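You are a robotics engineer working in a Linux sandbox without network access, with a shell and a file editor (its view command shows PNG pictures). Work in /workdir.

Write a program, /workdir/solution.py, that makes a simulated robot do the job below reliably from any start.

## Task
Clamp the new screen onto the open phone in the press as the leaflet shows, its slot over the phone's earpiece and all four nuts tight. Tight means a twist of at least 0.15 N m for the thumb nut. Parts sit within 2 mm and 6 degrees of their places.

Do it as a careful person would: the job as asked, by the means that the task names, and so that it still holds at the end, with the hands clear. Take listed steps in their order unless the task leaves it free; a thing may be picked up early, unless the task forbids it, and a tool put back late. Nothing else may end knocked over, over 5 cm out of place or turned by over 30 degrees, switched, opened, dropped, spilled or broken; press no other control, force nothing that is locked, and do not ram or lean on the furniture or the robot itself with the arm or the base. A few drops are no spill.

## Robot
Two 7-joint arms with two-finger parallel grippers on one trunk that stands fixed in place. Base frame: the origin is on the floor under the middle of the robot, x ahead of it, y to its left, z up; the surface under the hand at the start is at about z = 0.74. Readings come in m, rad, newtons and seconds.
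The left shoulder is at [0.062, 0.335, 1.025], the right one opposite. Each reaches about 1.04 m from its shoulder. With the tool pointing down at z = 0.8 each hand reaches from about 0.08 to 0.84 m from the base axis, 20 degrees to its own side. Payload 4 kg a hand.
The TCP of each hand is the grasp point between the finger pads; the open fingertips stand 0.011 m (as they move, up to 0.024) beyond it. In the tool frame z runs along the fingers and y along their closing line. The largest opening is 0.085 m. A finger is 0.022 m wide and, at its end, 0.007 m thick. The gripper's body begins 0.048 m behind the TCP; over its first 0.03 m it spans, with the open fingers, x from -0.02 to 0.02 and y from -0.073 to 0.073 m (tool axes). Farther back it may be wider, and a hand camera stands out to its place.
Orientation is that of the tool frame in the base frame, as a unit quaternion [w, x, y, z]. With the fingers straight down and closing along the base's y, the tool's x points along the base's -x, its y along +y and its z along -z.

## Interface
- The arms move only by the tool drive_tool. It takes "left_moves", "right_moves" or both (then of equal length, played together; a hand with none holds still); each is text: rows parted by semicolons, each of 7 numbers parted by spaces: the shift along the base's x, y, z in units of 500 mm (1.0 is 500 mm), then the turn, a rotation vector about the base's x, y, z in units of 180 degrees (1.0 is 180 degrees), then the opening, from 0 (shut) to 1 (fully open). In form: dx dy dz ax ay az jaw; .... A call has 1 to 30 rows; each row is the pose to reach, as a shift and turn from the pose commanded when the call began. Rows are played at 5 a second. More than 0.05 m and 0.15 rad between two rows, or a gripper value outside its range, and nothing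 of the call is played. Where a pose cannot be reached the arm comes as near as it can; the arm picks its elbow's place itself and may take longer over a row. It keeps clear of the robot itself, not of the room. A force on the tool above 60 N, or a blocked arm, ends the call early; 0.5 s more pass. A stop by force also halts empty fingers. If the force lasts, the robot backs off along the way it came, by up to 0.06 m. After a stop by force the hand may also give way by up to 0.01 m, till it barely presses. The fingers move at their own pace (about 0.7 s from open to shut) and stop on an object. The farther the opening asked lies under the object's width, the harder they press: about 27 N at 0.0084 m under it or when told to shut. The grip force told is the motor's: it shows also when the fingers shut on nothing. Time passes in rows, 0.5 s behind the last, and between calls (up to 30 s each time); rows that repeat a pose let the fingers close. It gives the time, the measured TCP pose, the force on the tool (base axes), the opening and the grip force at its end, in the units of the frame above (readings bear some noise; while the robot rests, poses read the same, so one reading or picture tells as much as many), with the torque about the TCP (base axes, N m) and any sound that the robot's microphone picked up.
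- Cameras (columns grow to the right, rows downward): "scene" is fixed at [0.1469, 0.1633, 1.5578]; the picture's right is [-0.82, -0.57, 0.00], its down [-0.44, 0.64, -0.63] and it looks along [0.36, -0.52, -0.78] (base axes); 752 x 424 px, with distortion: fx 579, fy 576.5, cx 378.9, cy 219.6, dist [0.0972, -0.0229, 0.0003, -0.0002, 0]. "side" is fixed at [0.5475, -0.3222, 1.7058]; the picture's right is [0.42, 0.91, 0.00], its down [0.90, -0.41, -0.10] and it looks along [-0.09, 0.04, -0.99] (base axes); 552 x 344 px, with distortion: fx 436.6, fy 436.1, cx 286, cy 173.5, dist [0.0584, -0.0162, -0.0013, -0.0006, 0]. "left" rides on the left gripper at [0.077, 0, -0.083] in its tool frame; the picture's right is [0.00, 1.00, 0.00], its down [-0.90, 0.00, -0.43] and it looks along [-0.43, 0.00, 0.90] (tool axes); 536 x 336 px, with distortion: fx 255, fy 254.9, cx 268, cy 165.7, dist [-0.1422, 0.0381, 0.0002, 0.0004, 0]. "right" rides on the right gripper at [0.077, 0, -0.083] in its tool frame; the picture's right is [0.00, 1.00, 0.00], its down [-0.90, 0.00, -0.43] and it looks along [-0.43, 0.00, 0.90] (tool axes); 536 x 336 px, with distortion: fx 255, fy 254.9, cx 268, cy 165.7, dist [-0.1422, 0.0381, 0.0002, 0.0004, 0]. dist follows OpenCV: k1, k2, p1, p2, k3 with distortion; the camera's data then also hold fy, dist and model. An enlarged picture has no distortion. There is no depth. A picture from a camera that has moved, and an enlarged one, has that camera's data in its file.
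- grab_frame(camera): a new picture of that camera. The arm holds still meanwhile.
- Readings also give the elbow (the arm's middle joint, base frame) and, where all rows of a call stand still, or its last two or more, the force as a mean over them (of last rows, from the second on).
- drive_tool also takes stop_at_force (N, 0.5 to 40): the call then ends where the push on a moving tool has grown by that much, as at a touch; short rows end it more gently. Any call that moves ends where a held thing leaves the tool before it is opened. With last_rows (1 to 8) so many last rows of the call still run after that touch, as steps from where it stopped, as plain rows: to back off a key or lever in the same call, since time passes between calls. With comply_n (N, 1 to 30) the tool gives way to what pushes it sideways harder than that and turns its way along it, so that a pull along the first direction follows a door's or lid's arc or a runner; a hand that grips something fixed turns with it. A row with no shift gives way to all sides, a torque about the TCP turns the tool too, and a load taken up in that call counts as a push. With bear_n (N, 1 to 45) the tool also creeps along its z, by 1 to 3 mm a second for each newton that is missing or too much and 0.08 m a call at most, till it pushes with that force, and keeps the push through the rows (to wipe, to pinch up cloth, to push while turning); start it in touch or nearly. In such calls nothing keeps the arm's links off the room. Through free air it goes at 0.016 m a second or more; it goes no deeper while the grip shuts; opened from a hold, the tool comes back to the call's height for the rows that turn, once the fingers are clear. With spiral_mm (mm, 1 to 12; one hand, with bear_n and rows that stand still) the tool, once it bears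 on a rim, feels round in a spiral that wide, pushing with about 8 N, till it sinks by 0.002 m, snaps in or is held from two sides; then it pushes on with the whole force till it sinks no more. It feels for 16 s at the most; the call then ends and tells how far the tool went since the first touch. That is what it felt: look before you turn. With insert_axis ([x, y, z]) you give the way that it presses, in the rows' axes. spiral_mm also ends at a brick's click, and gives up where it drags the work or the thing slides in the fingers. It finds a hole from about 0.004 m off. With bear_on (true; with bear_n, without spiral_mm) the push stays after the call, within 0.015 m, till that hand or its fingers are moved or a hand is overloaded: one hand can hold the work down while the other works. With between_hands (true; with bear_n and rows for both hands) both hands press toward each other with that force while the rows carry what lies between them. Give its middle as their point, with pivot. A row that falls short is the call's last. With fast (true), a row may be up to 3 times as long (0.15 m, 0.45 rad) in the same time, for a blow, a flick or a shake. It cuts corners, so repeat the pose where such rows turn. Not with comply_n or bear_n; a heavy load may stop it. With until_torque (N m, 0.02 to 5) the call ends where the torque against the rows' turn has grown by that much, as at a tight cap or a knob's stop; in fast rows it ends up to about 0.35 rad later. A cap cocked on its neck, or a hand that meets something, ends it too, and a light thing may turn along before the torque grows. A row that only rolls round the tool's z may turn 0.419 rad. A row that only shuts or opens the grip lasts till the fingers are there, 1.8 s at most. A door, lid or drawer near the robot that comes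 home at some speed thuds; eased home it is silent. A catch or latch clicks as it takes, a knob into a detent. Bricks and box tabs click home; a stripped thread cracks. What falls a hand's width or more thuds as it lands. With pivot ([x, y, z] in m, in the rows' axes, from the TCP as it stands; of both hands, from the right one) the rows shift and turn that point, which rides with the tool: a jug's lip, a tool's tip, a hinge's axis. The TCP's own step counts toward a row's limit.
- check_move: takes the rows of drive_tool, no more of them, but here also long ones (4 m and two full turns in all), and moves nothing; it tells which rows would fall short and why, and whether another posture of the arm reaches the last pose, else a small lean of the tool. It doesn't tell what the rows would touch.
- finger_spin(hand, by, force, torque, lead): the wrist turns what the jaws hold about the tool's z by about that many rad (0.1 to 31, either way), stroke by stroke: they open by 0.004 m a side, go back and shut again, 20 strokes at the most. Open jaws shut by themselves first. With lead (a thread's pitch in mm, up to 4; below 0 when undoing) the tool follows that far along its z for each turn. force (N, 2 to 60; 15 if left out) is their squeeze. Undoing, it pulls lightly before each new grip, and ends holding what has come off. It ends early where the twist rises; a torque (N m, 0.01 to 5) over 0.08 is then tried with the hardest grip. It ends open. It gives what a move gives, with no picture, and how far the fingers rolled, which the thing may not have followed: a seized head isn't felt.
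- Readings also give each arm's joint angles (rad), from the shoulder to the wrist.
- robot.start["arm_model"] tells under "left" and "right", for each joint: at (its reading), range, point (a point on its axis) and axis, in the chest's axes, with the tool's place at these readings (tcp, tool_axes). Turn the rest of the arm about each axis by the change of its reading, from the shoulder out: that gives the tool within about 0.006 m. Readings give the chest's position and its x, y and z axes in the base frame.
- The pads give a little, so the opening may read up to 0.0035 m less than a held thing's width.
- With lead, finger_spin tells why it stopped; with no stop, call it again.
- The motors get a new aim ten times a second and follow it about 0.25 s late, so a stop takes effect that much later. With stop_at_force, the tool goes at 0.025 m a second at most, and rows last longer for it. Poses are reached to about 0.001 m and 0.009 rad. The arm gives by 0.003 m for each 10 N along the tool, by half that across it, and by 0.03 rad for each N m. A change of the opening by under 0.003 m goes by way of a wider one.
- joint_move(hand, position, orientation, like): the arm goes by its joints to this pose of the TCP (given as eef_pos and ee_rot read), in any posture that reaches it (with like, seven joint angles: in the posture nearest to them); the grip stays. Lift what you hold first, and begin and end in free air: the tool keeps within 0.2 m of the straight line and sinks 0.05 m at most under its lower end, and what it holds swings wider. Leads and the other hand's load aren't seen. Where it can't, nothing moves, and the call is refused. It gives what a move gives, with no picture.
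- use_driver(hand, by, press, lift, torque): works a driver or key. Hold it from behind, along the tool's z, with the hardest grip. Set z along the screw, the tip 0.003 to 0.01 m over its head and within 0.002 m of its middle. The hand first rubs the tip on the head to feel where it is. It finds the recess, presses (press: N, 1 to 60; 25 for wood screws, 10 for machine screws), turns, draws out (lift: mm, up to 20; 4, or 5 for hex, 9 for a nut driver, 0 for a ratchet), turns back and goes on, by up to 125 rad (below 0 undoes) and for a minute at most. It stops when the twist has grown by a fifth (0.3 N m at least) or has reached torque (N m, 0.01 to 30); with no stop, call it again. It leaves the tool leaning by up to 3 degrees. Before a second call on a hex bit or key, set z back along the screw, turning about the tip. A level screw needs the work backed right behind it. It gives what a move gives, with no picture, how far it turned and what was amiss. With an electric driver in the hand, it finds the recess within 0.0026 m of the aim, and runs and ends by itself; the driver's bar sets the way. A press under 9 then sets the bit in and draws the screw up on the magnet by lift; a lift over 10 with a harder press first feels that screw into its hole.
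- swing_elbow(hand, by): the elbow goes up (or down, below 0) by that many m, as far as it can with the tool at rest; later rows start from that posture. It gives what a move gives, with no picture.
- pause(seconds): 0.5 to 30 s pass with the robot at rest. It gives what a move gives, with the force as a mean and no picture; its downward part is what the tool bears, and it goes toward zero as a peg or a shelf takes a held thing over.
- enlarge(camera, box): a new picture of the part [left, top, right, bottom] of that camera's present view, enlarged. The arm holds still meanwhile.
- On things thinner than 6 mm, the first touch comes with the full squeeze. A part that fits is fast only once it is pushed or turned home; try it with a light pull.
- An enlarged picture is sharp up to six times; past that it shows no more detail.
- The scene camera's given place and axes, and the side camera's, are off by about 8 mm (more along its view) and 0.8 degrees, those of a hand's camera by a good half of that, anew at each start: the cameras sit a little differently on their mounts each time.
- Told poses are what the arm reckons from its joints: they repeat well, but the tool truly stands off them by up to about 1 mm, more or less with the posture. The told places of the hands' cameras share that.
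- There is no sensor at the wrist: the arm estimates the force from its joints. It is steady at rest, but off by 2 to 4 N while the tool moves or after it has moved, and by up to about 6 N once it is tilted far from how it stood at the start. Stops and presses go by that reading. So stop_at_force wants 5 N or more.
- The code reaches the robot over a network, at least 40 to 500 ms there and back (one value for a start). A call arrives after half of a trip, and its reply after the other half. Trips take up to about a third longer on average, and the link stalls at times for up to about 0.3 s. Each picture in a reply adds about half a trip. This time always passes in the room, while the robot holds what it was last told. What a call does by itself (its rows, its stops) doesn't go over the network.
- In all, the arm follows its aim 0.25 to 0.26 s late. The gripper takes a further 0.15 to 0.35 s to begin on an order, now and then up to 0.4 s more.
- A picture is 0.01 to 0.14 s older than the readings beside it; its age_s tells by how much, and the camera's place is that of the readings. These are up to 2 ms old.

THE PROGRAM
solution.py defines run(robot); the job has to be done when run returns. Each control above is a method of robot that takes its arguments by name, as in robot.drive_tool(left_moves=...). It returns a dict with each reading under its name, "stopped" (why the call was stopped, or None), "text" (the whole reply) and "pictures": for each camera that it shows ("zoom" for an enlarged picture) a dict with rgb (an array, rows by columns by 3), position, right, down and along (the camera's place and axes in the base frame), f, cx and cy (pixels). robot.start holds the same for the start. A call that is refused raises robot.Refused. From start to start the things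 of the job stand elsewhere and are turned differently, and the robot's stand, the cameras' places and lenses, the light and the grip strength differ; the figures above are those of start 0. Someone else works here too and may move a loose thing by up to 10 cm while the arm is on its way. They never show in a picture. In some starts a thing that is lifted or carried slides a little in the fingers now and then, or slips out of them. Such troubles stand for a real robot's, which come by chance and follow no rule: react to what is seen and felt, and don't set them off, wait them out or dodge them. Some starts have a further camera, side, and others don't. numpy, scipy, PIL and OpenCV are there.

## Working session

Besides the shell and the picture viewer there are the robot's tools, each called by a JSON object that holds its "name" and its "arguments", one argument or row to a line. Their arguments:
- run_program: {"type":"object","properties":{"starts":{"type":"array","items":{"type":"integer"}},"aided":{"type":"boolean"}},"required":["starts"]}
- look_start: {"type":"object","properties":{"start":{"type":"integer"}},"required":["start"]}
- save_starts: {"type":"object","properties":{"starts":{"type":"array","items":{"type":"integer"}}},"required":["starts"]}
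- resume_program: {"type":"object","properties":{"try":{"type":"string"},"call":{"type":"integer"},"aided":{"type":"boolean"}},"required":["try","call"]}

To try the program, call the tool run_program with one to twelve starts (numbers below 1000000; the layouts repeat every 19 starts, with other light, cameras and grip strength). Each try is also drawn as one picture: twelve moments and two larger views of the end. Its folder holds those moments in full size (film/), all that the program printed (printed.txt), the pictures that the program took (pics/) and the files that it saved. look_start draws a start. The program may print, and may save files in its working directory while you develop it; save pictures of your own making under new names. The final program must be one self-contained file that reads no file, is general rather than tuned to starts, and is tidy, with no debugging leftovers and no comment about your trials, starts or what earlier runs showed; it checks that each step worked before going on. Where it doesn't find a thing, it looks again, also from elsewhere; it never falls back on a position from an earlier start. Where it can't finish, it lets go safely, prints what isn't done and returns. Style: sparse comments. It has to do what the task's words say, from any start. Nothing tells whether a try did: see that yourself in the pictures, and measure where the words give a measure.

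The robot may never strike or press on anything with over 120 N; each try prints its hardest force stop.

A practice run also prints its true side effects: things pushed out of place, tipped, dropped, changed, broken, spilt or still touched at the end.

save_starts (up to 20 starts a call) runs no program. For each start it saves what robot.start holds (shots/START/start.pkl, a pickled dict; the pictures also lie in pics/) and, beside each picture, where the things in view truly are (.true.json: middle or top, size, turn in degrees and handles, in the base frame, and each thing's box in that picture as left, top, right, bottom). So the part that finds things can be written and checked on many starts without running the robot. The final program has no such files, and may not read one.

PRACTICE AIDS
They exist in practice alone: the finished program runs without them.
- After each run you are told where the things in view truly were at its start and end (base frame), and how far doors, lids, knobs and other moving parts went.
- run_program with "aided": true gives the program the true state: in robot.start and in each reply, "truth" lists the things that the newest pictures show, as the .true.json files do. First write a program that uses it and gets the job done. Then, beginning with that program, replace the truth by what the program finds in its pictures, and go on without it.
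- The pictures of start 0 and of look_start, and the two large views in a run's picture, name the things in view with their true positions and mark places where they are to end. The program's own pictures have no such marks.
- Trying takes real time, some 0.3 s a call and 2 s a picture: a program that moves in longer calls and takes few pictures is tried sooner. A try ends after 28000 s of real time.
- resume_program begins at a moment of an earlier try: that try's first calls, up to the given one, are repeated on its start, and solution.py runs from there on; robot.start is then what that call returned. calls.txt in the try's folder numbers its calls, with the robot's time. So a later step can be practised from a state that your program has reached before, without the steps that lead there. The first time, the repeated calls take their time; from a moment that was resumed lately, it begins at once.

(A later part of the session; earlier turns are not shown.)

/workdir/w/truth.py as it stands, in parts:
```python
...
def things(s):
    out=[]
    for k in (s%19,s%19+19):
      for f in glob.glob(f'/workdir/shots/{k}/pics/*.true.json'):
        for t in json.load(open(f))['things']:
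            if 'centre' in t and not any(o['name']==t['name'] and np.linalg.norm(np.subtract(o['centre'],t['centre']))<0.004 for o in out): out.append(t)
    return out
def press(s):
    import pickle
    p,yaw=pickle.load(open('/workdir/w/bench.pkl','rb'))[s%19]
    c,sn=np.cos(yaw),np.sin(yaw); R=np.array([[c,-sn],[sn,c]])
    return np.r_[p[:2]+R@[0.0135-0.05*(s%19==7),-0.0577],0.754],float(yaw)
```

{"name": "run_program", "arguments": {
  "starts": [73,62,92,81,64,70,57,58,59,60,66,67]
}}

```text
start 73: the program ran to its end; ended at 1586 s after 538 calls; force stops 0; side effects: none; picture: runs/025_start73/film.png
truly, at the start (base frame, m): press pad middle [0.496, -0.487, 0.755], turned -95.0 degrees; open phone middle [0.495, -0.151, 0.746], turned -124.0 degrees; new screen middle [0.647, -0.507, 0.754], turned -99.0 degrees; pressure bar middle [0.626, -0.191, 0.748], turned -94.0 degrees; pressure bar middle [0.699, -0.191, 0.748], turned -106.0 degrees; thumb nut middle [0.62, -0.099, 0.749], turned -102.0 degrees; thumb nut middle [0.693, -0.094, 0.748], turned -38.0 degrees; thumb nut middle [0.495, -0.337, 0.749], turned 144.0 degrees; thumb nut middle [0.47, -0.289, 0.749], turned 170.0 degrees; long parts mat middle [0.572, -0.497, 0.747], turned -97.0 degrees; yellow patch lead middle [0.538, -0.025, 0.742]; white patch lead middle [0.539, 0.083, 0.742]; blue patch lead middle [0.538, 0.191, 0.743]
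truly, at the end (base frame, m): press pad middle [0.62, -0.355, 0.756], turned -90.0 degrees; open phone middle [0.62, -0.355, 0.762], turned -90.0 degrees; new screen middle [0.62, -0.355, 0.766], turned -90.0 degrees; pressure bar middle [0.586, -0.355, 0.773], turned 90.0 degrees; pressure bar middle [0.655, -0.355, 0.773], turned 90.0 degrees; thumb nut middle [0.654, -0.313, 0.786], turned -144.0 degrees; thumb nut middle [0.586, -0.397, 0.786], turned -59.0 degrees; thumb nut middle [0.654, -0.397, 0.786], turned 116.0 degrees; thumb nut middle [0.586, -0.313, 0.786], turned 137.0 degrees; long parts mat middle [0.572, -0.497, 0.747], turned -97.0 degrees; leaflet middle [0.839, -0.335, 0.875], turned -90.0 degrees; yellow usb plug middle [0.657, -0.047, 0.744], turned -90.0 degrees; yellow patch lead middle [0.538, -0.025, 0.742]; yellow barrel plug middle [0.658, -0.003, 0.745], turned -90.0 degrees
The screen is clamped.

start 62: the program ran to its end; ended at 1678 s after 521 calls; force stops 0; side effects: none; picture: runs/025_start62/film.png
truly, at the start (base frame, m): press pad middle [0.541, -0.419, 0.755], turned -84.0 degrees; open phone middle [0.567, -0.105, 0.746], turned 177.0 degrees; new screen middle [0.693, -0.408, 0.754], turned -88.0 degrees; pressure bar middle [0.657, -0.137, 0.748], turned -116.0 degrees; pressure bar middle [0.748, -0.118, 0.748], turned -104.0 degrees; thumb nut middle [0.49, -0.308, 0.749], turned 168.0 degrees; thumb nut middle [0.494, -0.176, 0.749], turned 166.0 degrees; thumb nut middle [0.608, 0.022, 0.747], turned -73.0 degrees; thumb nut middle [0.735, 0.009, 0.748], turned -143.0 degrees; long parts mat middle [0.617, -0.413, 0.747], turned -86.0 degrees; yellow patch lead middle [0.588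, 0.075, 0.742]; white patch lead middle [0.589, 0.183, 0.742]; yellow usb plug middle [0.707, 0.053, 0.744], turned -90.0 degrees; yellow barrel plug middle [0.708, 0.097, 0.745], turned -90.0 degrees; white usb plug middle [0.707, 0.161, 0.744], turned -90.0 degrees; white usb-c plug middle [0.708, 0.205, 0.743], turned -90.0 degrees
truly, at the end (base frame, m): press pad middle [0.67, -0.255, 0.756], turned -90.0 degrees; open phone middle [0.67, -0.255, 0.762], turned -90.0 degrees; new screen middle [0.67, -0.256, 0.766], turned -90.0 degrees; pressure bar middle [0.704, -0.255, 0.773], turned -90.0 degrees; pressure bar middle [0.636, -0.255, 0.773], turned -90.0 degrees; thumb nut middle [0.704, -0.213, 0.786], turned 115.0 degrees; thumb nut middle [0.636, -0.297, 0.786], turned 125.0 degrees; thumb nut middle [0.704, -0.297, 0.786], turned -94.0 degrees; thumb nut middle [0.636, -0.213, 0.786], turned 171.0 degrees; long parts mat middle [0.617, -0.413, 0.747], turned -86.0 degrees; leaflet middle [0.889, -0.235, 0.875], turned -90.0 degrees; yellow usb plug middle [0.707, 0.053, 0.744], turned -90.0 degrees; yellow patch lead middle [0.588, 0.075, 0.742]; yellow barrel plug middle [0.708, 0.097, 0.745], turned -90.0 degrees
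The screen is clamped.

start 92: the program ran to its end; ended at 1716 s after 523 calls; force stops 0; side effects: none; picture: runs/025_start92/film.png
truly, at the start (base frame, m): press pad middle [0.496, -0.487, 0.755], turned -95.0 degrees; open phone middle [0.495, -0.151, 0.746], turned -124.0 degrees; new screen middle [0.647, -0.507, 0.754], turned -99.0 degrees; pressure bar middle [0.626, -0.191, 0.748], turned -94.0 degrees; pressure bar middle [0.699, -0.191, 0.748], turned -106.0 degrees; thumb nut middle [0.62, -0.099, 0.749], turned -102.0 degrees; thumb nut middle [0.693, -0.094, 0.748], turned -38.0 degrees; thumb nut middle [0.495, -0.337, 0.749], turned 144.0 degrees; thumb nut middle [0.47, -0.289, 0.749], turned 170.0 degrees; yellow patch lead middle [0.538, -0.025, 0.742]; yellow usb plug middle [0.657, -0.047, 0.744], turned -90.0 degrees; yellow barrel plug middle [0.658, -0.003, 0.745], turned -90.0 degrees; white patch lead middle [0.539, 0.083, 0.742]; white usb plug middle [0.657, 0.061, 0.744], turned -90.0 degrees; long parts mat middle [0.572, -0.497, 0.747], turned -97.0 degrees; white usb-c plug middle [0.658, 0.105, 0.743], turned -90.0 degrees
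truly, at the end (base frame, m): press pad middle [0.62, -0.355, 0.756], turned -90.0 degrees; open phone middle [0.62, -0.355, 0.762], turned -90.0 degrees; new screen middle [0.621, -0.354, 0.766], turned -90.0 degrees; pressure bar middle [0.586, -0.355, 0.773], turned 90.0 degrees; pressure bar middle [0.655, -0.355, 0.773], turned 90.0 degrees; thumb nut middle [0.654, -0.313, 0.786], turned -133.0 degrees; thumb nut middle [0.586, -0.397, 0.786], turned -70.0 degrees; thumb nut middle [0.654, -0.397, 0.786], turned 107.0 degrees; thumb nut middle [0.586, -0.313, 0.786], turned 133.0 degrees; long parts mat middle [0.572, -0.497, 0.747], turned -97.0 degrees; leaflet middle [0.839, -0.335, 0.875], turned -90.0 degrees; yellow usb plug middle [0.657, -0.047, 0.744], turned -90.0 degrees; yellow patch lead middle [0.538, -0.025, 0.742]; yellow barrel plug middle [0.658, -0.003, 0.745], turned -90.0 degrees
The screen is clamped.

start 81: the program ran to its end; ended at 1761 s after 519 calls; force stops 0; side effects: none; picture: runs/025_start81/film.png
truly, at the start (base frame, m): press pad middle [0.541, -0.419, 0.755], turned -84.0 degrees; open phone middle [0.567, -0.105, 0.746], turned 177.0 degrees; new screen middle [0.693, -0.407, 0.754], turned -88.0 degrees; pressure bar middle [0.657, -0.136, 0.748], turned -116.0 degrees; pressure bar middle [0.748, -0.118, 0.748], turned -104.0 degrees; thumb nut middle [0.49, -0.308, 0.749], turned 168.0 degrees; thumb nut middle [0.494, -0.176, 0.749], turned 166.0 degrees; thumb nut middle [0.608, 0.022, 0.747], turned -73.0 degrees; thumb nut middle [0.735, 0.009, 0.748], turned -143.0 degrees; long parts mat middle [0.617, -0.413, 0.747], turned -86.0 degrees; yellow patch lead middle [0.588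, 0.075, 0.742]; white patch lead middle [0.589, 0.183, 0.742]; yellow usb plug middle [0.707, 0.053, 0.744], turned -90.0 degrees; yellow barrel plug middle [0.708, 0.097, 0.745], turned -90.0 degrees; white usb plug middle [0.707, 0.161, 0.744], turned -90.0 degrees; white usb-c plug middle [0.708, 0.205, 0.743], turned -90.0 degrees
truly, at the end (base frame, m): press pad middle [0.67, -0.255, 0.756], turned -90.0 degrees; open phone middle [0.67, -0.255, 0.762], turned -90.0 degrees; new screen middle [0.67, -0.255, 0.766], turned -90.0 degrees; pressure bar middle [0.704, -0.254, 0.773], turned -90.0 degrees; pressure bar middle [0.635, -0.255, 0.773], turned -90.0 degrees; thumb nut middle [0.704, -0.213, 0.786], turned 129.0 degrees; thumb nut middle [0.636, -0.297, 0.786], turned 133.0 degrees; thumb nut middle [0.704, -0.297, 0.786], turned -103.0 degrees; thumb nut middle [0.636, -0.213, 0.786], turned 178.0 degrees; long parts mat middle [0.617, -0.413, 0.747], turned -86.0 degrees; leaflet middle [0.889, -0.235, 0.875], turned -90.0 degrees; yellow usb plug middle [0.707, 0.053, 0.744], turned -90.0 degrees; yellow patch lead middle [0.588, 0.075, 0.742]; yellow barrel plug middle [0.708, 0.097, 0.745], turned -90.0 degrees
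The screen is clamped.

start 64: the program ran to its end; ended at 1633 s after 542 calls; force stops 0; side effects: none; picture: runs/025_start64/film.png
truly, at the start (base frame, m): press pad middle [0.493, -0.413, 0.755], turned -89.0 degrees; open phone middle [0.512, -0.139, 0.746], turned -85.0 degrees; new screen middle [0.645, -0.415, 0.754], turned -93.0 degrees; pressure bar middle [0.622, -0.1, 0.748], turned -78.0 degrees; pressure bar middle [0.69, -0.087, 0.748], turned -91.0 degrees; thumb nut middle [0.466, -0.254, 0.749], turned 82.0 degrees; thumb nut middle [0.515, -0.244, 0.749], turned 7.0 degrees; thumb nut middle [0.486, -0.328, 0.749], turned -122.0 degrees; thumb nut middle [0.515, 0.005, 0.748], turned 60.0 degrees; yellow patch lead middle [0.538, 0.075, 0.742]; white patch lead middle [0.539, 0.183, 0.742]; long parts mat middle [0.569, -0.414, 0.747], turned -91.0 degrees; yellow usb plug middle [0.657, 0.053, 0.744], turned -90.0 degrees; yellow barrel plug middle [0.658, 0.097, 0.745], turned -90.0 degrees; blue patch lead middle [0.538, 0.291, 0.743]; white usb plug middle [0.657, 0.161, 0.744], turned -90.0 degrees
truly, at the end (base frame, m): press pad middle [0.62, -0.255, 0.756], turned -90.0 degrees; open phone middle [0.62, -0.255, 0.762], turned -90.0 degrees; new screen middle [0.62, -0.255, 0.766], turned -90.0 degrees; pressure bar middle [0.586, -0.255, 0.773], turned -90.0 degrees; pressure bar middle [0.654, -0.255, 0.773], turned -90.0 degrees; thumb nut middle [0.586, -0.297, 0.786], turned 36.0 degrees; thumb nut middle [0.654, -0.297, 0.786], turned -27.0 degrees; thumb nut middle [0.654, -0.213, 0.786], turned -168.0 degrees; thumb nut middle [0.586, -0.213, 0.786], turned -3.0 degrees; long parts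 mat middle [0.569, -0.414, 0.747], turned -91.0 degrees; leaflet middle [0.839, -0.235, 0.875], turned -90.0 degrees; yellow usb plug middle [0.657, 0.053, 0.744], turned -90.0 degrees; yellow patch lead middle [0.538, 0.075, 0.742]; yellow barrel plug middle [0.658, 0.097, 0.745], turned -90.0 degrees; blue patch lead middle [0.538, 0.291, 0.743]
The screen is clamped.

start 70: the program ran to its end; ended at 1656 s after 528 calls; force stops 0; side effects: none; picture: runs/025_start70/film.png
truly, at the start (base frame, m): press pad middle [0.391, -0.508, 0.755], turned -87.0 degrees; open phone middle [0.379, -0.162, 0.746], turned 117.0 degrees; new screen middle [0.543, -0.504, 0.754], turned -91.0 degrees; pressure bar middle [0.568, -0.174, 0.748], turned 37.0 degrees; pressure bar middle [0.486, -0.233, 0.748], turned 93.0 degrees; thumb nut middle [0.35, -0.314, 0.749], turned 24.0 degrees; thumb nut middle [0.611, -0.419, 0.749], turned -101.0 degrees; thumb nut middle [0.362, -0.368, 0.749], turned -95.0 degrees; thumb nut middle [0.489, -0.083, 0.747], turned -115.0 degrees; long parts mat middle [0.467, -0.506, 0.747], turned -89.0 degrees; yellow patch lead middle [0.438, -0.025, 0.742]; yellow usb plug middle [0.557, -0.047, 0.744], turned -90.0 degrees; yellow barrel plug middle [0.558, -0.003, 0.745], turned -90.0 degrees; white patch lead middle [0.439, 0.083, 0.742]; white usb plug middle [0.557, 0.061, 0.744], turned -90.0 degrees; white usb-c plug middle [0.558, 0.105, 0.743], turned -90.0 degrees
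truly, at the end (base frame, m): press pad middle [0.52, -0.355, 0.756], turned -90.0 degrees; open phone middle [0.52, -0.355, 0.762], turned -90.0 degrees; new screen middle [0.52, -0.355, 0.766], turned -90.0 degrees; pressure bar middle [0.554, -0.355, 0.773], turned -90.0 degrees; pressure bar middle [0.486, -0.355, 0.773], turned 90.0 degrees; thumb nut middle [0.554, -0.397, 0.786], turned -11.0 degrees; thumb nut middle [0.486, -0.397, 0.786], turned -103.0 degrees; thumb nut middle [0.486, -0.313, 0.786], turned -128.0 degrees; thumb nut middle [0.554, -0.313, 0.786], turned -142.0 degrees; long parts mat middle [0.467, -0.506, 0.747], turned -89.0 degrees; leaflet middle [0.739, -0.335, 0.875], turned -90.0 degrees; yellow usb plug middle [0.557, -0.047, 0.744], turned -90.0 degrees; yellow patch lead middle [0.438, -0.025, 0.742]; blue patch lead middle [0.438, 0.191, 0.743]; yellow barrel plug middle [0.558, -0.003, 0.745], turned -90.0 degrees
The screen is clamped.

start 57: the program ran to its end; ended at 1664 s after 556 calls; force stops 0; side effects: none; picture: runs/025_start57/film.png
truly, at the start (base frame, m): press pad middle [0.434, -0.419, 0.755], turned -84.0 degrees; open phone middle [0.4, -0.197, 0.746], turned 175.0 degrees; new screen middle [0.586, -0.409, 0.754], turned -88.0 degrees; pressure bar middle [0.536, -0.162, 0.748], turned 175.0 degrees; pressure bar middle [0.653, -0.153, 0.748], turned 97.0 degrees; thumb nut middle [0.627, -0.038, 0.749], turned 94.0 degrees; thumb nut middle [0.603, -0.099, 0.749], turned 172.0 degrees; thumb nut middle [0.441, -0.293, 0.749], turned -13.0 degrees; thumb nut middle [0.526, -0.025, 0.749], turned -78.0 degrees; yellow usb plug middle [0.607, 0.053, 0.744], turned -90.0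 degrees; yellow patch lead middle [0.488, 0.075, 0.742]; yellow barrel plug middle [0.608, 0.097, 0.745], turned -90.0 degrees; white usb plug middle [0.607, 0.161, 0.744], turned -90.0 degrees; long parts mat middle [0.51, -0.414, 0.747], turned -86.0 degrees; white patch lead middle [0.489, 0.183, 0.742]; white usb-c plug middle [0.608, 0.205, 0.743], turned -90.0 degrees
truly, at the end (base frame, m): press pad middle [0.57, -0.255, 0.756], turned -90.0 degrees; open phone middle [0.57, -0.255, 0.762], turned -90.0 degrees; new screen middle [0.57, -0.255, 0.766], turned -90.0 degrees; pressure bar middle [0.604, -0.255, 0.773], turned -90.0 degrees; pressure bar middle [0.536, -0.255, 0.773], turned 90.0 degrees; thumb nut middle [0.536, -0.297, 0.786], turned 45.0 degrees; thumb nut middle [0.604, -0.297, 0.786], turned 149.0 degrees; thumb nut middle [0.604, -0.213, 0.786], turned -67.0 degrees; thumb nut middle [0.536, -0.213, 0.786], turned -114.0 degrees; long parts mat middle [0.51, -0.414, 0.747], turned -86.0 degrees; leaflet middle [0.789, -0.235, 0.875], turned -90.0 degrees; yellow usb plug middle [0.607, 0.053, 0.744], turned -90.0 degrees; yellow patch lead middle [0.488, 0.075, 0.742]; blue patch lead middle [0.488, 0.291, 0.743]; yellow barrel plug middle [0.608, 0.097, 0.745], turned -90.0 degrees; white patch lead middle [0.489, 0.183, 0.742]
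The screen is clamped.

start 58: the program ran to its end; ended at 1703 s after 527 calls; force stops 0; side effects: none; picture: runs/025_start58/film.png
truly, at the start (base frame, m): press pad middle [0.488, -0.516, 0.755], turned -90.0 degrees; open phone middle [0.502, -0.102, 0.746], turned -91.0 degrees; new screen middle [0.64, -0.523, 0.754], turned -94.0 degrees; pressure bar middle [0.631, -0.256, 0.748], turned -163.0 degrees; pressure bar middle [0.676, -0.133, 0.748], turned 52.0 degrees; thumb nut middle [0.447, -0.349, 0.749], turned 107.0 degrees; thumb nut middle [0.457, -0.21, 0.749], turned 56.0 degrees; thumb nut middle [0.529, -0.363, 0.749], turned 68.0 degrees; thumb nut middle [0.473, -0.263, 0.749], turned -151.0 degrees; long parts mat middle [0.564, -0.519, 0.747], turned -92.0 degrees; yellow patch lead middle [0.538, -0.025, 0.742]; white patch lead middle [0.539, 0.083, 0.742]; blue patch lead middle [0.538, 0.191, 0.743]; yellow barrel plug middle [0.658, -0.003, 0.745], turned -90.0 degrees; yellow usb plug middle [0.657, -0.047, 0.744], turned -90.0 degrees; white usb plug middle [0.657, 0.061, 0.744], turned -90.0 degrees
truly, at the end (base frame, m): press pad middle [0.62, -0.355, 0.756], turned -90.0 degrees; open phone middle [0.62, -0.354, 0.762], turned -90.0 degrees; new screen middle [0.62, -0.355, 0.766], turned -90.0 degrees; pressure bar middle [0.654, -0.355, 0.773], turned 90.0 degrees; pressure bar middle [0.586, -0.355, 0.773], turned -90.0 degrees; thumb nut middle [0.654, -0.397, 0.786], turned 66.0 degrees; thumb nut middle [0.654, -0.313, 0.786], turned 26.0 degrees; thumb nut middle [0.586, -0.397, 0.786], turned 40.0 degrees; thumb nut middle [0.586, -0.313, 0.786], turned 176.0 degrees; long parts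 mat middle [0.564, -0.519, 0.747], turned -92.0 degrees; leaflet middle [0.846, -0.328, 0.875], turned -90.0 degrees; yellow usb plug middle [0.657, -0.047, 0.744], turned -90.0 degrees; yellow patch lead middle [0.538, -0.025, 0.742]; yellow barrel plug middle [0.658, -0.003, 0.745], turned -90.0 degrees
The screen is clamped.

start 59: the program ran to its end; ended at 1522 s after 496 calls; force stops 0; side effects: none; picture: runs/025_start59/film.png
truly, at the start (base frame, m): press pad middle [0.341, -0.507, 0.755], turned -89.0 degrees; open phone middle [0.388, -0.193, 0.746], turned 89.0 degrees; new screen middle [0.493, -0.51, 0.754], turned -93.0 degrees; pressure bar middle [0.488, -0.174, 0.748], turned -78.0 degrees; pressure bar middle [0.547, -0.167, 0.748], turned -85.0 degrees; thumb nut middle [0.281, -0.291, 0.749], turned -113.0 degrees; thumb nut middle [0.315, -0.115, 0.749], turned 46.0 degrees; thumb nut middle [0.339, -0.276, 0.749], turned 36.0 degrees; thumb nut middle [0.324, -0.366, 0.749], turned 36.0 degrees; yellow patch lead middle [0.388, -0.025, 0.742]; long parts mat middle [0.417, -0.509, 0.747], turned -91.0 degrees; white patch lead middle [0.389, 0.083, 0.742]; yellow usb plug middle [0.507, -0.047, 0.744], turned -90.0 degrees; yellow barrel plug middle [0.508, -0.003, 0.745], turned -90.0 degrees; leaflet middle [0.689, -0.335, 0.875], turned -90.0 degrees; white usb plug middle [0.507, 0.061, 0.744], turned -90.0 degrees
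truly, at the end (base frame, m): press pad middle [0.47, -0.355, 0.756], turned -90.0 degrees; open phone middle [0.47, -0.355, 0.762], turned -90.0 degrees; new screen middle [0.47, -0.354, 0.766], turned -90.0 degrees; pressure bar middle [0.437, -0.355, 0.773], turned 90.0 degrees; pressure bar middle [0.505, -0.355, 0.773], turned 90.0 degrees; thumb nut middle [0.436, -0.397, 0.786], turned -164.0 degrees; thumb nut middle [0.436, -0.313, 0.786], turned 21.0 degrees; thumb nut middle [0.504, -0.397, 0.786], turned 12.0 degrees; thumb nut middle [0.504, -0.313, 0.786], turned 12.0 degrees; long parts mat middle [0.417, -0.509, 0.747], turned -91.0 degrees; leaflet middle [0.689, -0.335, 0.875], turned -90.0 degrees; yellow usb plug middle [0.507, -0.047, 0.744], turned -90.0 degrees; yellow patch lead middle [0.388, -0.025, 0.742]; blue patch lead middle [0.388, 0.191, 0.743]; yellow barrel plug middle [0.508, -0.003, 0.745], turned -90.0 degrees; blue network plug middle [0.509, 0.213, 0.745], turned -90.0 degrees
The screen is clamped.

start 60: the program ran to its end; ended at 1622 s after 518 calls; force stops 0; side effects: none; picture: runs/025_start60/film.png
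truly, at the start (base frame, m): press pad middle [0.454, -0.503, 0.755], turned -91.0 degrees; open phone middle [0.506, -0.221, 0.746], turned -82.0 degrees; new screen middle [0.605, -0.512, 0.754], turned -95.0 degrees; pressure bar middle [0.464, -0.111, 0.748], turned 145.0 degrees; pressure bar middle [0.625, -0.144, 0.748], turned -97.0 degrees; thumb nut middle [0.441, -0.369, 0.749], turned 29.0 degrees; thumb nut middle [0.467, -0.309, 0.749], turned -109.0 degrees; thumb nut middle [0.431, -0.415, 0.749], turned -89.0 degrees; thumb nut middle [0.384, -0.137, 0.749], turned -110.0 degrees; yellow patch lead middle [0.488, -0.025, 0.742]; long parts mat middle [0.53, -0.508, 0.747], turned -93.0 degrees; yellow usb plug middle [0.607, -0.047, 0.744], turned -90.0 degrees; yellow barrel plug middle [0.608, -0.003, 0.745], turned -90.0 degrees; white patch lead middle [0.489, 0.083, 0.742]; white usb plug middle [0.607, 0.061, 0.744], turned -90.0 degrees; white usb-c plug middle [0.608, 0.105, 0.743], turned -90.0 degrees
truly, at the end (base frame, m): press pad middle [0.57, -0.355, 0.756], turned -90.0 degrees; open phone middle [0.57, -0.355, 0.762], turned -90.0 degrees; new screen middle [0.571, -0.355, 0.766], turned -90.0 degrees; pressure bar middle [0.605, -0.355, 0.773], turned 90.0 degrees; pressure bar middle [0.536, -0.355, 0.773], turned 90.0 degrees; thumb nut middle [0.536, -0.313, 0.786], turned -4.0 degrees; thumb nut middle [0.604, -0.397, 0.786], turned -149.0 degrees; thumb nut middle [0.604, -0.313, 0.786], turned -119.0 degrees; thumb nut middle [0.536, -0.397, 0.786], turned -137.0 degrees; long parts mat middle [0.53, -0.508, 0.747], turned -93.0 degrees; leaflet middle [0.791, -0.293, 0.875], turned -89.0 degrees; yellow usb plug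 middle [0.607, -0.047, 0.744], turned -90.0 degrees; yellow patch lead middle [0.488, -0.025, 0.742]; yellow barrel plug middle [0.608, -0.003, 0.745], turned -90.0 degrees; blue patch lead middle [0.488, 0.191, 0.743]
The screen is clamped.

start 66: the program ran to its end; ended at 1518 s after 485 calls; force stops 0; side effects: none; picture: runs/025_start66/film.png
truly, at the start (base frame, m): press pad middle [0.459, -0.447, 0.755], turned -88.0 degrees; open phone middle [0.505, -0.057, 0.746], turned 72.0 degrees; new screen middle [0.611, -0.447, 0.754], turned -92.0 degrees; pressure bar middle [0.637, -0.174, 0.748], turned 87.0 degrees; pressure bar middle [0.441, -0.291, 0.748], turned -126.0 degrees; thumb nut middle [0.46, -0.156, 0.749], turned 69.0 degrees; thumb nut middle [0.4, -0.145, 0.749], turned -169.0 degrees; thumb nut middle [0.368, -0.353, 0.747], turned -16.0 degrees; thumb nut middle [0.553, -0.165, 0.749], turned 174.0 degrees; yellow patch lead middle [0.488, 0.025, 0.742]; white patch lead middle [0.489, 0.133, 0.742]; yellow usb plug middle [0.607, 0.003, 0.744], turned -90.0 degrees; yellow barrel plug middle [0.608, 0.047, 0.745], turned -90.0 degrees; white usb plug middle [0.607, 0.111, 0.744], turned -90.0 degrees; blue patch lead middle [0.488, 0.241, 0.743]; white usb-c plug middle [0.608, 0.155, 0.743], turned -90.0 degrees
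truly, at the end (base frame, m): press pad middle [0.57, -0.305, 0.756], turned -90.0 degrees; open phone middle [0.57, -0.305, 0.762], turned -90.0 degrees; new screen middle [0.571, -0.305, 0.766], turned -90.0 degrees; pressure bar middle [0.536, -0.305, 0.773], turned 90.0 degrees; pressure bar middle [0.604, -0.305, 0.773], turned -90.0 degrees; thumb nut middle [0.604, -0.347, 0.786], turned 26.0 degrees; thumb nut middle [0.536, -0.263, 0.786], turned 163.0 degrees; thumb nut middle [0.604, -0.263, 0.786], turned -77.0 degrees; thumb nut middle [0.536, -0.347, 0.786], turned 145.0 degrees; long parts mat middle [0.535, -0.447, 0.747], turned -90.0 degrees; leaflet middle [0.791, -0.29, 0.875], turned -90.0 degrees; yellow usb plug middle [0.607, 0.003, 0.744], turned -90.0 degrees; yellow patch lead middle [0.488, 0.025, 0.742]; blue patch lead middle [0.488, 0.241, 0.743]; yellow barrel plug middle [0.608, 0.047, 0.745], turned -90.0 degrees
The screen is clamped.

start 67: the program ran to its end; ended at 1647 s after 555 calls; force stops 0; side effects: none; picture: runs/025_start67/film.png
truly, at the start (base frame, m): press pad middle [0.451, -0.471, 0.755], turned -84.0 degrees; open phone middle [0.479, -0.048, 0.746], turned 96.0 degrees; new screen middle [0.603, -0.461, 0.754], turned -88.0 degrees; pressure bar middle [0.587, -0.077, 0.748], turned -80.0 degrees; pressure bar middle [0.638, -0.189, 0.748], turned -91.0 degrees; thumb nut middle [0.529, -0.19, 0.749], turned -164.0 degrees; thumb nut middle [0.439, -0.356, 0.749], turned -10.0 degrees; thumb nut middle [0.413, -0.227, 0.749], turned -118.0 degrees; thumb nut middle [0.581, -0.168, 0.749], turned -13.0 degrees; long parts mat middle [0.527, -0.466, 0.747], turned -86.0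 degrees; yellow patch lead middle [0.488, 0.025, 0.742]; white patch lead middle [0.489, 0.133, 0.742]; yellow usb plug middle [0.607, 0.003, 0.744], turned -90.0 degrees; yellow barrel plug middle [0.608, 0.047, 0.745], turned -90.0 degrees; white usb plug middle [0.607, 0.111, 0.744], turned -90.0 degrees
truly, at the end (base frame, m): press pad middle [0.57, -0.305, 0.756], turned -90.0 degrees; open phone middle [0.57, -0.305, 0.762], turned -90.0 degrees; new screen middle [0.57, -0.305, 0.766], turned -90.0 degrees; pressure bar middle [0.536, -0.305, 0.773], turned -90.0 degrees; pressure bar middle [0.605, -0.305, 0.773], turned -90.0 degrees; thumb nut middle [0.604, -0.347, 0.786], turned 167.0 degrees; thumb nut middle [0.536, -0.263, 0.786], turned 177.0 degrees; thumb nut middle [0.536, -0.347, 0.786], turned -140.0 degrees; thumb nut middle [0.604, -0.263, 0.786], turned -79.0 degrees; long parts mat middle [0.527, -0.466, 0.747], turned -86.0 degrees; leaflet middle [0.789, -0.285, 0.875], turned -90.0 degrees; yellow usb plug middle [0.607, 0.003, 0.744], turned -90.0 degrees; yellow patch lead middle [0.488, 0.025, 0.742]; yellow barrel plug middle [0.608, 0.047, 0.745], turned -90.0 degrees; blue patch lead middle [0.488, 0.241, 0.743]
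The screen is clamped.
```

```bash
cd /workdir; cp solution.py w/sol025.py; cat w/sum.py | head -30; for r in runs/025_start*; do echo "$r installs: $(grep -c '] install' $r/log.txt) lost: $(grep -c ' lost' $r/log.txt) push $(grep -c ' push' $r/log.txt) tip $(grep -c ' tip end' $r/log.txt) drag $(grep -c ' drag' $r/log.txt) stop $(grep -cE 'STOPPED|REFUSED|NOWAY' $r/log.txt) touched $(grep -c touched $r/log.txt) screen $(grep 'screen top' $r/log.txt | awk '{printf "%s ",$NF}') | $(grep -E "spin 2.5" $r/log.txt | awk '{printf "%s%.1f ", ($0 ~ /twist/ ? "" : "!"), $(NF-1)}') $(tail -1 $r/log.txt)"; done
```

```text
import sys,re,glob,os
pat=sys.argv[2] if len(sys.argv)>2 else None
for run in sorted(glob.glob(f'/workdir/runs/{sys.argv[1]}_*'),key=lambda r:int(r.split('start')[1])):
    L=open(run+'/log.txt').read().split('\n'); out=[]
    if pat:
        print('==',run.split('_')[-1]); print('\n'.join(l[:170] for l in L if re.search(pat,l))); continue
    for l in L:
        m=re.match(r'\[(\d+)\] +(\S+)(.*)',l)
        if not m: continue
        n,k,r=m.groups(); w=r.split()
        if k=='install': out.append(f'| {w[0]}@{n}')
        elif k=='low' and float(w[1])<0.7: out.append(f'LOW{float(w[1]):.2f}')
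        elif k=='touched': out.append(f'touch{float(w[0])*1000:.1f}')
        elif k=='lost': out.append('LOST@'+n)
        elif k=='grasp' and (w[0]=='None' or float(w[0])>3): out.append('g'+w[0][:4])
        elif k=='hold':
            v=[float(x) for x in re.findall(r'-?\d+\.\d+',r)]
            if v[0]<0.7: out.append(f'h{v[0]:.2f}')
            if len(v)>12 and (max(abs(v[7]),abs(v[9]))>1.5 or max(map(abs,v[10:12]))>2): out.append('SLID@%s(%.1f %.1f|%.1f %.1f)'%(n,v[7],v[9],v[10],v[11]))
        elif k=='down':
            v=[float(x) for x in re.findall(r'-?\d+\.\d+',r.split('(')[1])]; out.append('d(%.1f %.1f %.1f)'%tuple(v[:3]))
        elif k=='seated':
            v=[float(x) for x in re.findall(r'-?\d+\.\d+',r)]
            if v[0]<0.5 or max(map(abs,v[1:3]))>0.9 or abs(v[3])>1.3 or max(map(abs,v[4:6]))>1.2: out.append('s%.2f(%.1f %.1f %.1f|%.1f %.1f)'%tuple(v[:6]))
        elif k=='spin' and 'torque' in r: out.append('T%s'%(w[-2][:4] if 'twist' in r else '-'))
        elif k in('push','NOWAY','REFUSED','STOPPED'): out.append(k.upper()+'@'+n)
        elif k=='screen': out.append('top%.1f'%(float(w[1])*1000))
        elif k=='recentred': out.append('r(%s)'%' '.join(r.strip(' (').split()[:2]))
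        elif k=='drag': out.append('DRAG@'+n)
        elif k=='Traceback': out.append('EXC')
runs/025_start57 installs: 12 lost: 2 push 0 tip 0 drag 0 stop 0 touched 0 screen 0.0133  | 1.9 1.9 !2.5 !2.5 0.3 0.8 0.0 0.0 0.4 0.0  [556] cpu 53.8413
runs/025_start58 installs: 9 lost: 0 push 0 tip 0 drag 0 stop 0 touched 0 screen 0.0134  | 1.6 1.9 2.3 1.9 0.5 1.2 0.0 0.0 0.4 0.0 0.0 0.0  [527] cpu 47.2432
runs/025_start59 installs: 9 lost: 0 push 0 tip 0 drag 0 stop 0 touched 0 screen 0.0132  | 0.0 0.8 0.2 1.2 0.0 0.0 0.0 0.0  [496] cpu 48.0721
runs/025_start60 installs: 9 lost: 0 push 0 tip 0 drag 0 stop 0 touched 0 screen 0.0131  | 1.6 1.6 1.6 1.2 0.0 1.2 0.0 0.0 0.5 0.0 0.0 0.0  [518] cpu 44.2683
runs/025_start62 installs: 10 lost: 0 push 0 tip 0 drag 0 stop 0 touched 0 screen 0.013  | 2.3 1.9 2.0 1.8 0.0 0.0 0.0 0.0  [521] cpu 47.9414
runs/025_start64 installs: 10 lost: 0 push 0 tip 0 drag 0 stop 1 touched 0 screen 0.0132  | !2.5 1.9 1.9 2.2 0.0 0.4 0.6 0.0 0.0 0.4 1.1 0.0 0.0  [542] cpu 49.7473
runs/025_start66 installs: 9 lost: 0 push 0 tip 0 drag 0 stop 0 touched 0 screen 0.0132  | 0.0 2.2 0.0 0.9 0.0 0.0 0.0 0.0  [485] cpu 43.1363
runs/025_start67 installs: 11 lost: 0 push 0 tip 0 drag 0 stop 2 touched 0 screen 0.0131  | 1.9 !2.5 1.9 2.3 0.0 0.0 0.3 0.0 0.0  [555] cpu 68.3217
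runs/025_start70 installs: 10 lost: 0 push 0 tip 0 drag 0 stop 0 touched 0 screen 0.0131  | 1.9 !2.5 0.0 !2.5 0.2 0.6 1.2 0.2 0.3 0.0 0.0 0.2 0.4 0.2  [528] cpu 45.5033
runs/025_start73 installs: 11 lost: 0 push 0 tip 0 drag 0 stop 0 touched 0 screen 0.0134  | !2.5 1.6 !2.5 0.5 0.6 0.4 0.2 0.0 0.0 0.0  [538] cpu 53.4878
runs/025_start81 installs: 10 lost: 0 push 0 tip 0 drag 0 stop 0 touched 0 screen 0.0133  | 2.3 !2.5 1.9 !2.5 1.0 0.0 0.3 0.0 0.4 0.0  [519] cpu 50.5083
runs/025_start92 installs: 10 lost: 0 push 0 tip 0 drag 0 stop 0 touched 0 screen 0.0132  | 0.7 1.9 2.1 1.3 0.4 0.0 0.0 0.3  [523] cpu 50.5232
```

View /workdir/runs/025_start73/film.png

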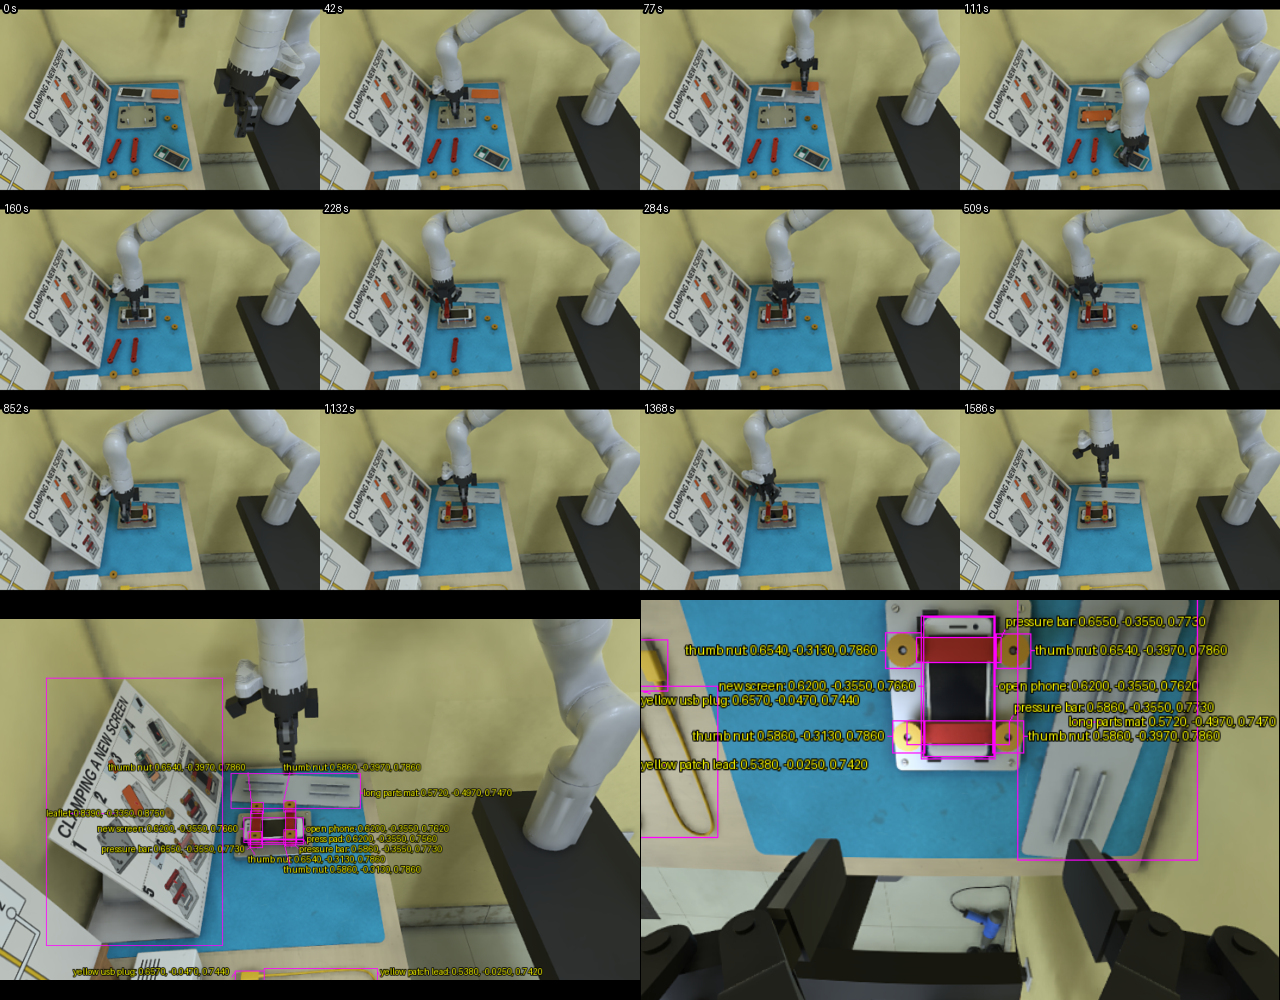

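```bash
cd /workdir && cat w/truth.py; python3 - <<'E'
import sys; sys.path.insert(0,'w')
from truth import *
for s in list(range(38))+[46]:
    L=[(t['centre'],t['yaw']) for t in things(s) if t['name']=='leaflet']
    p,yaw=press(s)
    if s%19 in (1,3,9): print(s,L,p)
E
grep -hE 'STOPPED|REFUSED|NOWAY' -A3 runs/025_start64/log.txt runs/025_start67/log.txt | cut -c1-250; python3 w/sum.py 025 | sed -E 's/ d\([^)]*\)//g; s/ T[-0-9.]+//g'
```

```text
import json,glob,numpy as np
def things(s):
    out=[]
    for k in (s%19,s%19+19):
      for f in glob.glob(f'/workdir/shots/{k}/pics/*.true.json'):
        for t in json.load(open(f))['things']:
            if 'centre' in t and not any(o['name']==t['name'] and np.linalg.norm(np.subtract(o['centre'],t['centre']))<0.004 for o in out): out.append(t)
    return out
def press(s):
    import pickle
    p,yaw=pickle.load(open('/workdir/w/bench.pkl','rb'))[s%19]
    c,sn=np.cos(yaw),np.sin(yaw); R=np.array([[c,-sn],[sn,c]])
    return np.r_[p[:2]+R@[0.0135-0.05*(s%19==7),-0.0577],0.754],float(yaw)
1 [] [ 0.6205 -0.3547  0.754 ]
3 [] [ 0.5705 -0.3547  0.754 ]
9 [] [ 0.5705 -0.3047  0.754 ]
20 [] [ 0.6205 -0.3547  0.754 ]
22 [] [ 0.5705 -0.3547  0.754 ]
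28 [] [ 0.5705 -0.3047  0.754 ]
[383]  REFUSED attr(s.r,name)(**k)
                  ~~~~~~~~~~~~~~~~~^^^^^
--
[39]  STOPPED stopped (right hand): the held thing left the tool; the commanded pose is now the measured one
[42]  seated 0.0109 (-1.4 0.4 2.1 | -0.0 0.9 2.7)
[45]  seated 0.6087 (-0.3 -7.9 3.2 | -0.2 0.3 3.7)
[47]  seated 0.4783 (-1.2 -7.0 7.5 | -2.0 -0.7 4.2)
--
[203]  STOPPED stopped (right hand): the held thing left the tool; the commanded pose is now the measured one
[206]  seated 0.1458 (9.3 0.0 16.6 | -0.7 4.4 0.2)
[209]  seated 0.0625 (4.5 1.4 12.0 | -0.5 -2.8 -0.4)
[211]  seated 0.0595 (2.3 1.4 3.9 | 0.2 -4.0 -0.5)
start57 | pad@21 | phone@50 | screen@73 r(-0.1 -0.1) top13.3 | bar@105 LOW0.00 | bar@113 LOST@128 s0.04(0.1 -0.6 -0.4|-0.0 -0.9) s0.08(-0.0 0.5 -0.1|-0.0 0.1) | bar@135 | bar@166 | nut@195 | nut@263 LOST@275 s0.09(2.6 -0.7 6.9|0.4 -2.3) s0.07(-0.4 1.1 -0.4|0.0 0.1) | nut@282 | nut@349 | nut@416
start58 | pad@22 | phone@45 | screen@76 r(-0.1 -0.3) top13.4 | bar@105 | bar@133 | nut@164 | nut@237 | nut@310 | nut@377
start59 | pad@22 | phone@45 | screen@70 r(-0.1 0.1) top13.2 | bar@100 | bar@131 | nut@159 | nut@224 | nut@297 | nut@367
start60 | pad@22 | phone@47 | screen@77 r(0.1 0.0) top13.1 | bar@108 | bar@136 | nut@168 | nut@234 | nut@299 | nut@366
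start62 | pad@22 | phone@53 | screen@78 r(-0.2 -0.6) top13.0 | bar@111 | bar@140 | nut@171 | nut@241 | nut@307 | nut@375 h0.27 SLID@386(0.6 -0.7|2.2 -1.9) h0.45 SLID@388(0.8 -1.0|1.0 -3.5) | nut@393
start64 | pad@22 | phone@45 | screen@69 r(0.1 -0.0) top13.2 | bar@99 | bar@129 | nut@157 | nut@225 | nut@290 | nut@364 h0.33 SLID@378(0.2 0.5|4.4 -5.1) h0.47 SLID@380(3.0 1.0|-0.1 -28.1) REFUSED@383 | nut@386
start66 | pad@22 | phone@47 | screen@74 r(0.1 0.2) top13.2 | bar@105 | bar@133 | nut@164 | nut@232 | nut@298 | nut@363
start67 | pad@23 STOPPED@39 s0.01(-1.4 0.4 2.1|-0.0 0.9) s0.61(-0.3 -7.9 3.2|-0.2 0.3) s0.48(-1.2 -7.0 7.5|-2.0 -0.7) | pad@47 | phone@74 SLID@90(-1.0 -2.8|0.0 -0.1) | screen@99 r(-0.4 -0.1) top13.1 | bar@130 | bar@158 SLID@171(1.8 -0.7|-0.0 2.1) SLID@174(-1.9 -2.7|-0.0 -2.4) | nut@187 STOPPED@203 s0.15(9.3 0.0 16.6|-0.7 4.4) s0.06(4.5 1.4 12.0|-0.5 -2.8) s0.06(2.3 1.4 3.9|0.2 -4.0) | nut@211 | nut@290 | nut@359 | nut@427
start70 | pad@22 | phone@46 | screen@73 r(0.2 0.4) top13.1 | bar@100 | bar@128 LOW0.00 | bar@136 | nut@167 | nut@235 | nut@300 | nut@365
start73 | pad@22 | phone@52 | screen@75 r(-0.0 -0.1) top13.4 | bar@106 LOW0.00 | bar@114 SLID@135(-1.7 -0.3|-0.1 0.5) | bar@148 | nut@177 | nut@248 | nut@318 | nut@385 h0.41 SLID@397(0.4 0.1|5.9 -1.8) h0.43 SLID@399(3.2 1.2|0.0 -26.8) | nut@403
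start81 | pad@22 | phone@45 SLID@60(-1.6 0.9|-0.0 -0.0) | screen@69 r(-0.0 -0.2) top13.3 | bar@101 | bar@130 | nut@159 | nut@228 | nut@296 SLID@311(-0.0 -1.6|-0.2 -0.1) | nut@361 h0.28 SLID@372(-0.3 0.3|2.1 -2.3) h0.44 | nut@378
start92 | pad@22 | phone@47 | screen@70 r(-0.3 0.1) top13.2 | bar@99 | bar@128 | nut@158 | nut@230 | nut@305 | nut@378 h0.29 SLID@394(0.2 -0.1|6.1 -2.9) h0.45 SLID@396(3.1 1.7|0.2 -29.5) | nut@401
```

```bash
cd /workdir && grep -h -A8 REFUSED runs/025_start64/log.txt | cut -c1-300; sed -n '/^\[364\]/,/^\[386\] install/p' runs/025_start64/log.txt | cut -c1-200 | grep -v '^ '; sed -n '378,386p' runs/025_start64/replies.txt | cut -c1-330;  echo; sed -n '/^\[106\] install/,/^\[148\] install/p' runs/025_start73/log.txt | cut -c1-190
```

```text
[383]  REFUSED attr(s.r,name)(**k)
                  ~~~~~~~~~~~~~~~~~^^^^^
           ~~~~~~~~~~~~^^
Refused: it found no way there; nothing moved

[364]  nut top 0.0386 1028.6
[364] install nut 1028.6
[368]   notice nut 1 [0.88, 0.87] (-105.5 261.0 -13.7 | 0.0 0.1 -0.3)
[368]  grasp 0.0237 (0.0 0.0 26.5 | 180.0 0.0 15.0) 0.0324
[371]  low look 0.9375 (-104.8 259.0 -11.7 | -16.5 0.1 -0.3) 
[377]  closed 0.0261 29.2 (0.4 0.2 27.0 | -180.0 0.3 15.1)
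[378]  hold 0.3276 (0.3 -0.4 26.6 | -175.6 4.8 178.5) (0.2 -0.4 0.5 | 4.4 -5.1 1.5)
[380]  hold 0.4688 (-2.5 -0.2 26.1 | 179.9 27.7 -179.7) (3.0 -0.2 1.0 | -0.1 -28.1 -0.3)
[380]  spot (-160.0 220.0 -12.0 | 0.0 0.0 -150.0)
[383]  REFUSED attr(s.r,name)(**k)
Refused: it found no way there; nothing moved

[386] install nut 1068.1
378 enlarge {'camera': 'right', 'box': [170, 151, 351, 264]} | None | 
379 drive_tool {} | None | 
380 enlarge {'camera': 'right', 'box': [170, 151, 351, 264]} | None | 
381 drive_tool {} | None | 
382 joint_move {'hand': 'right', 'position': [0.4741370766717904, 0.11483335837977704, 0.8675226363247424], 'orientation': [-0.2402656303767083, 0.9245527652608854, 0.2566701204316446, 0.14695257869713754], 'like': [0.8465777771756449, 0.6552687286329324, 0.2895, 1.7654549513734248, -1.1599183777466977, 0.5511856179780346, 0.853
384 drive_tool {'stop_at_force': 7} | None | 
385 drive_tool {} | None | 
386 drive_tool {} | None | 
387 drive_tool {} | None | 

[106] install bar 173.0
[110]   notice bar 2 [0.91, 0.91, 0.76, 0.76] (78.8 163.6 -12.1 | -0.0 0.0 74.1) (5.7 163.3 -12.1 | -0.0 0.0 86.3)
[110]   notice nut 4 [0.74, 0.73, 0.48, 0.32] (-0.5 255.8 -12.1 | -0.0 -0.0 -0.0) (73.1 262.6 -12.1 | -0.0 -0.0 -10.1)
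[110]  grasp 0.5273 (0.0 -0.0 26.3 | 180.0 0.0 -0.0) 0.026
[113]  low look 0.0 (78.8 163.6 -12.1 | -0.0 0.0 74.1) 
[114] install bar 185.8
[118]   notice bar 2 [0.9, 0.9, 0.87, 0.84, 0.84, 0.84] (55.1 182.8 -12.1 | -0.0 0.0 73.3) (6.1 163.6 -12.1 | -0.0 0.0 86.2)
[118]   notice nut 4 [0.72, 0.72, 0.68, 0.67, 0.63, 0.63] (-0.3 255.9 -12.1 | -0.0 -0.0 -0.0) (73.4 261.8 -12.1 | -0.0 -0.0 -11.7) (-149.8 65.6 -12.1 | -0.0 -0.0 -0.0)
[121]   notice bar 2 [0.93, 0.93, 0.6] (54.9 182.8 -12.1 | -0.0 0.0 73.1) (5.9 163.5 -12.1 | -0.0 0.0 86.2)
[121]   notice nut 4 [0.83, 0.82, 0.8, 0.8] (73.3 261.9 -12.1 | -0.0 -0.0 -7.9) (-0.3 255.9 -12.1 | -0.0 -0.0 0.0)
[121]  grasp 0.5106 (0.0 -0.0 26.3 | 180.0 0.0 -0.0) 0.026
[124]  low look 1.0 (54.6 182.5 -11.9 | 0.0 -0.1 73.1) 
[130]  closed 0.0179 25.8 (0.5 0.1 26.4 | -179.9 -0.1 -0.3)
[131]  hold 1.0 (0.6 0.4 26.1 | 180.0 0.0 -0.3) (0.2 -0.4 0.3 | -0.0 -0.1 0.3)
[133]  hold 0.9615 (0.1 0.5 26.9 | -179.9 -0.3 -0.2) (-0.5 -0.0 -0.8 | 0.1 0.3 -0.0)
[135]  local press 0.4522 (-0.1 0.2 -0.0 | -0.0 -0.0 0.0)
[135]  hold 0.9615 (-1.6 -0.3 27.2 | -180.0 -0.8 -0.2) (-1.7 0.8 -0.3 | -0.1 0.5 -0.1)
[139]  hold 0.9167 (-1.3 -0.3 27.5 | 179.9 -0.8 -0.2) (0.3 0.0 -0.3 | -0.1 -0.0 -0.0)
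[140]  down False -0.0009 0.0151 (0.3 0.1 -0.9 | -0.2 0.3 0.1) [-1.5  0.9  3.6]
[144]  seated 0.6538 (-0.1 -0.2 -0.1 | 0.0 -0.4 0.2)
[148] bar top 0.0252
[148] install bar 251.6
```

```bash
cd /workdir && grep -l leaflet runs/*_start{1,3,9,20,22,28,39,41,47,58,60,66}/*.txt shots/{1,3,9,20,22,28}/pics/*.true.json 2>/dev/null | head -20; ls runs/025_start60; python3 - <<'E'
import json,glob
for s in (1,3,9,20,22,28):
    for f in glob.glob(f'/workdir/shots/{s}/pics/*.true.json'):
        print(s,f.split('/')[-1],[{k:v for k,v in t.items() if k!='box'} for t in json.load(open(f))['things'] if 'leaf' in t['name']])
E
```

```text
calls.txt
film
film.png
kept.pkl
log.txt
pics
printed.txt
replies.txt
solution.py
1 000_side.true.json []
1 000_scene.true.json []
1 000_right.true.json []
1 000_left.true.json []
3 000_side.true.json []
3 000_scene.true.json []
3 000_right.true.json []
3 000_left.true.json []
9 000_side.true.json []
9 000_scene.true.json []
9 000_right.true.json []
9 000_left.true.json []
20 000_side.true.json []
20 000_scene.true.json []
20 000_right.true.json []
20 000_left.true.json []
22 000_side.true.json []
22 000_scene.true.json []
22 000_right.true.json []
22 000_left.true.json []
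28 000_side.true.json []
28 000_scene.true.json []
28 000_right.true.json []
28 000_left.true.json []
```

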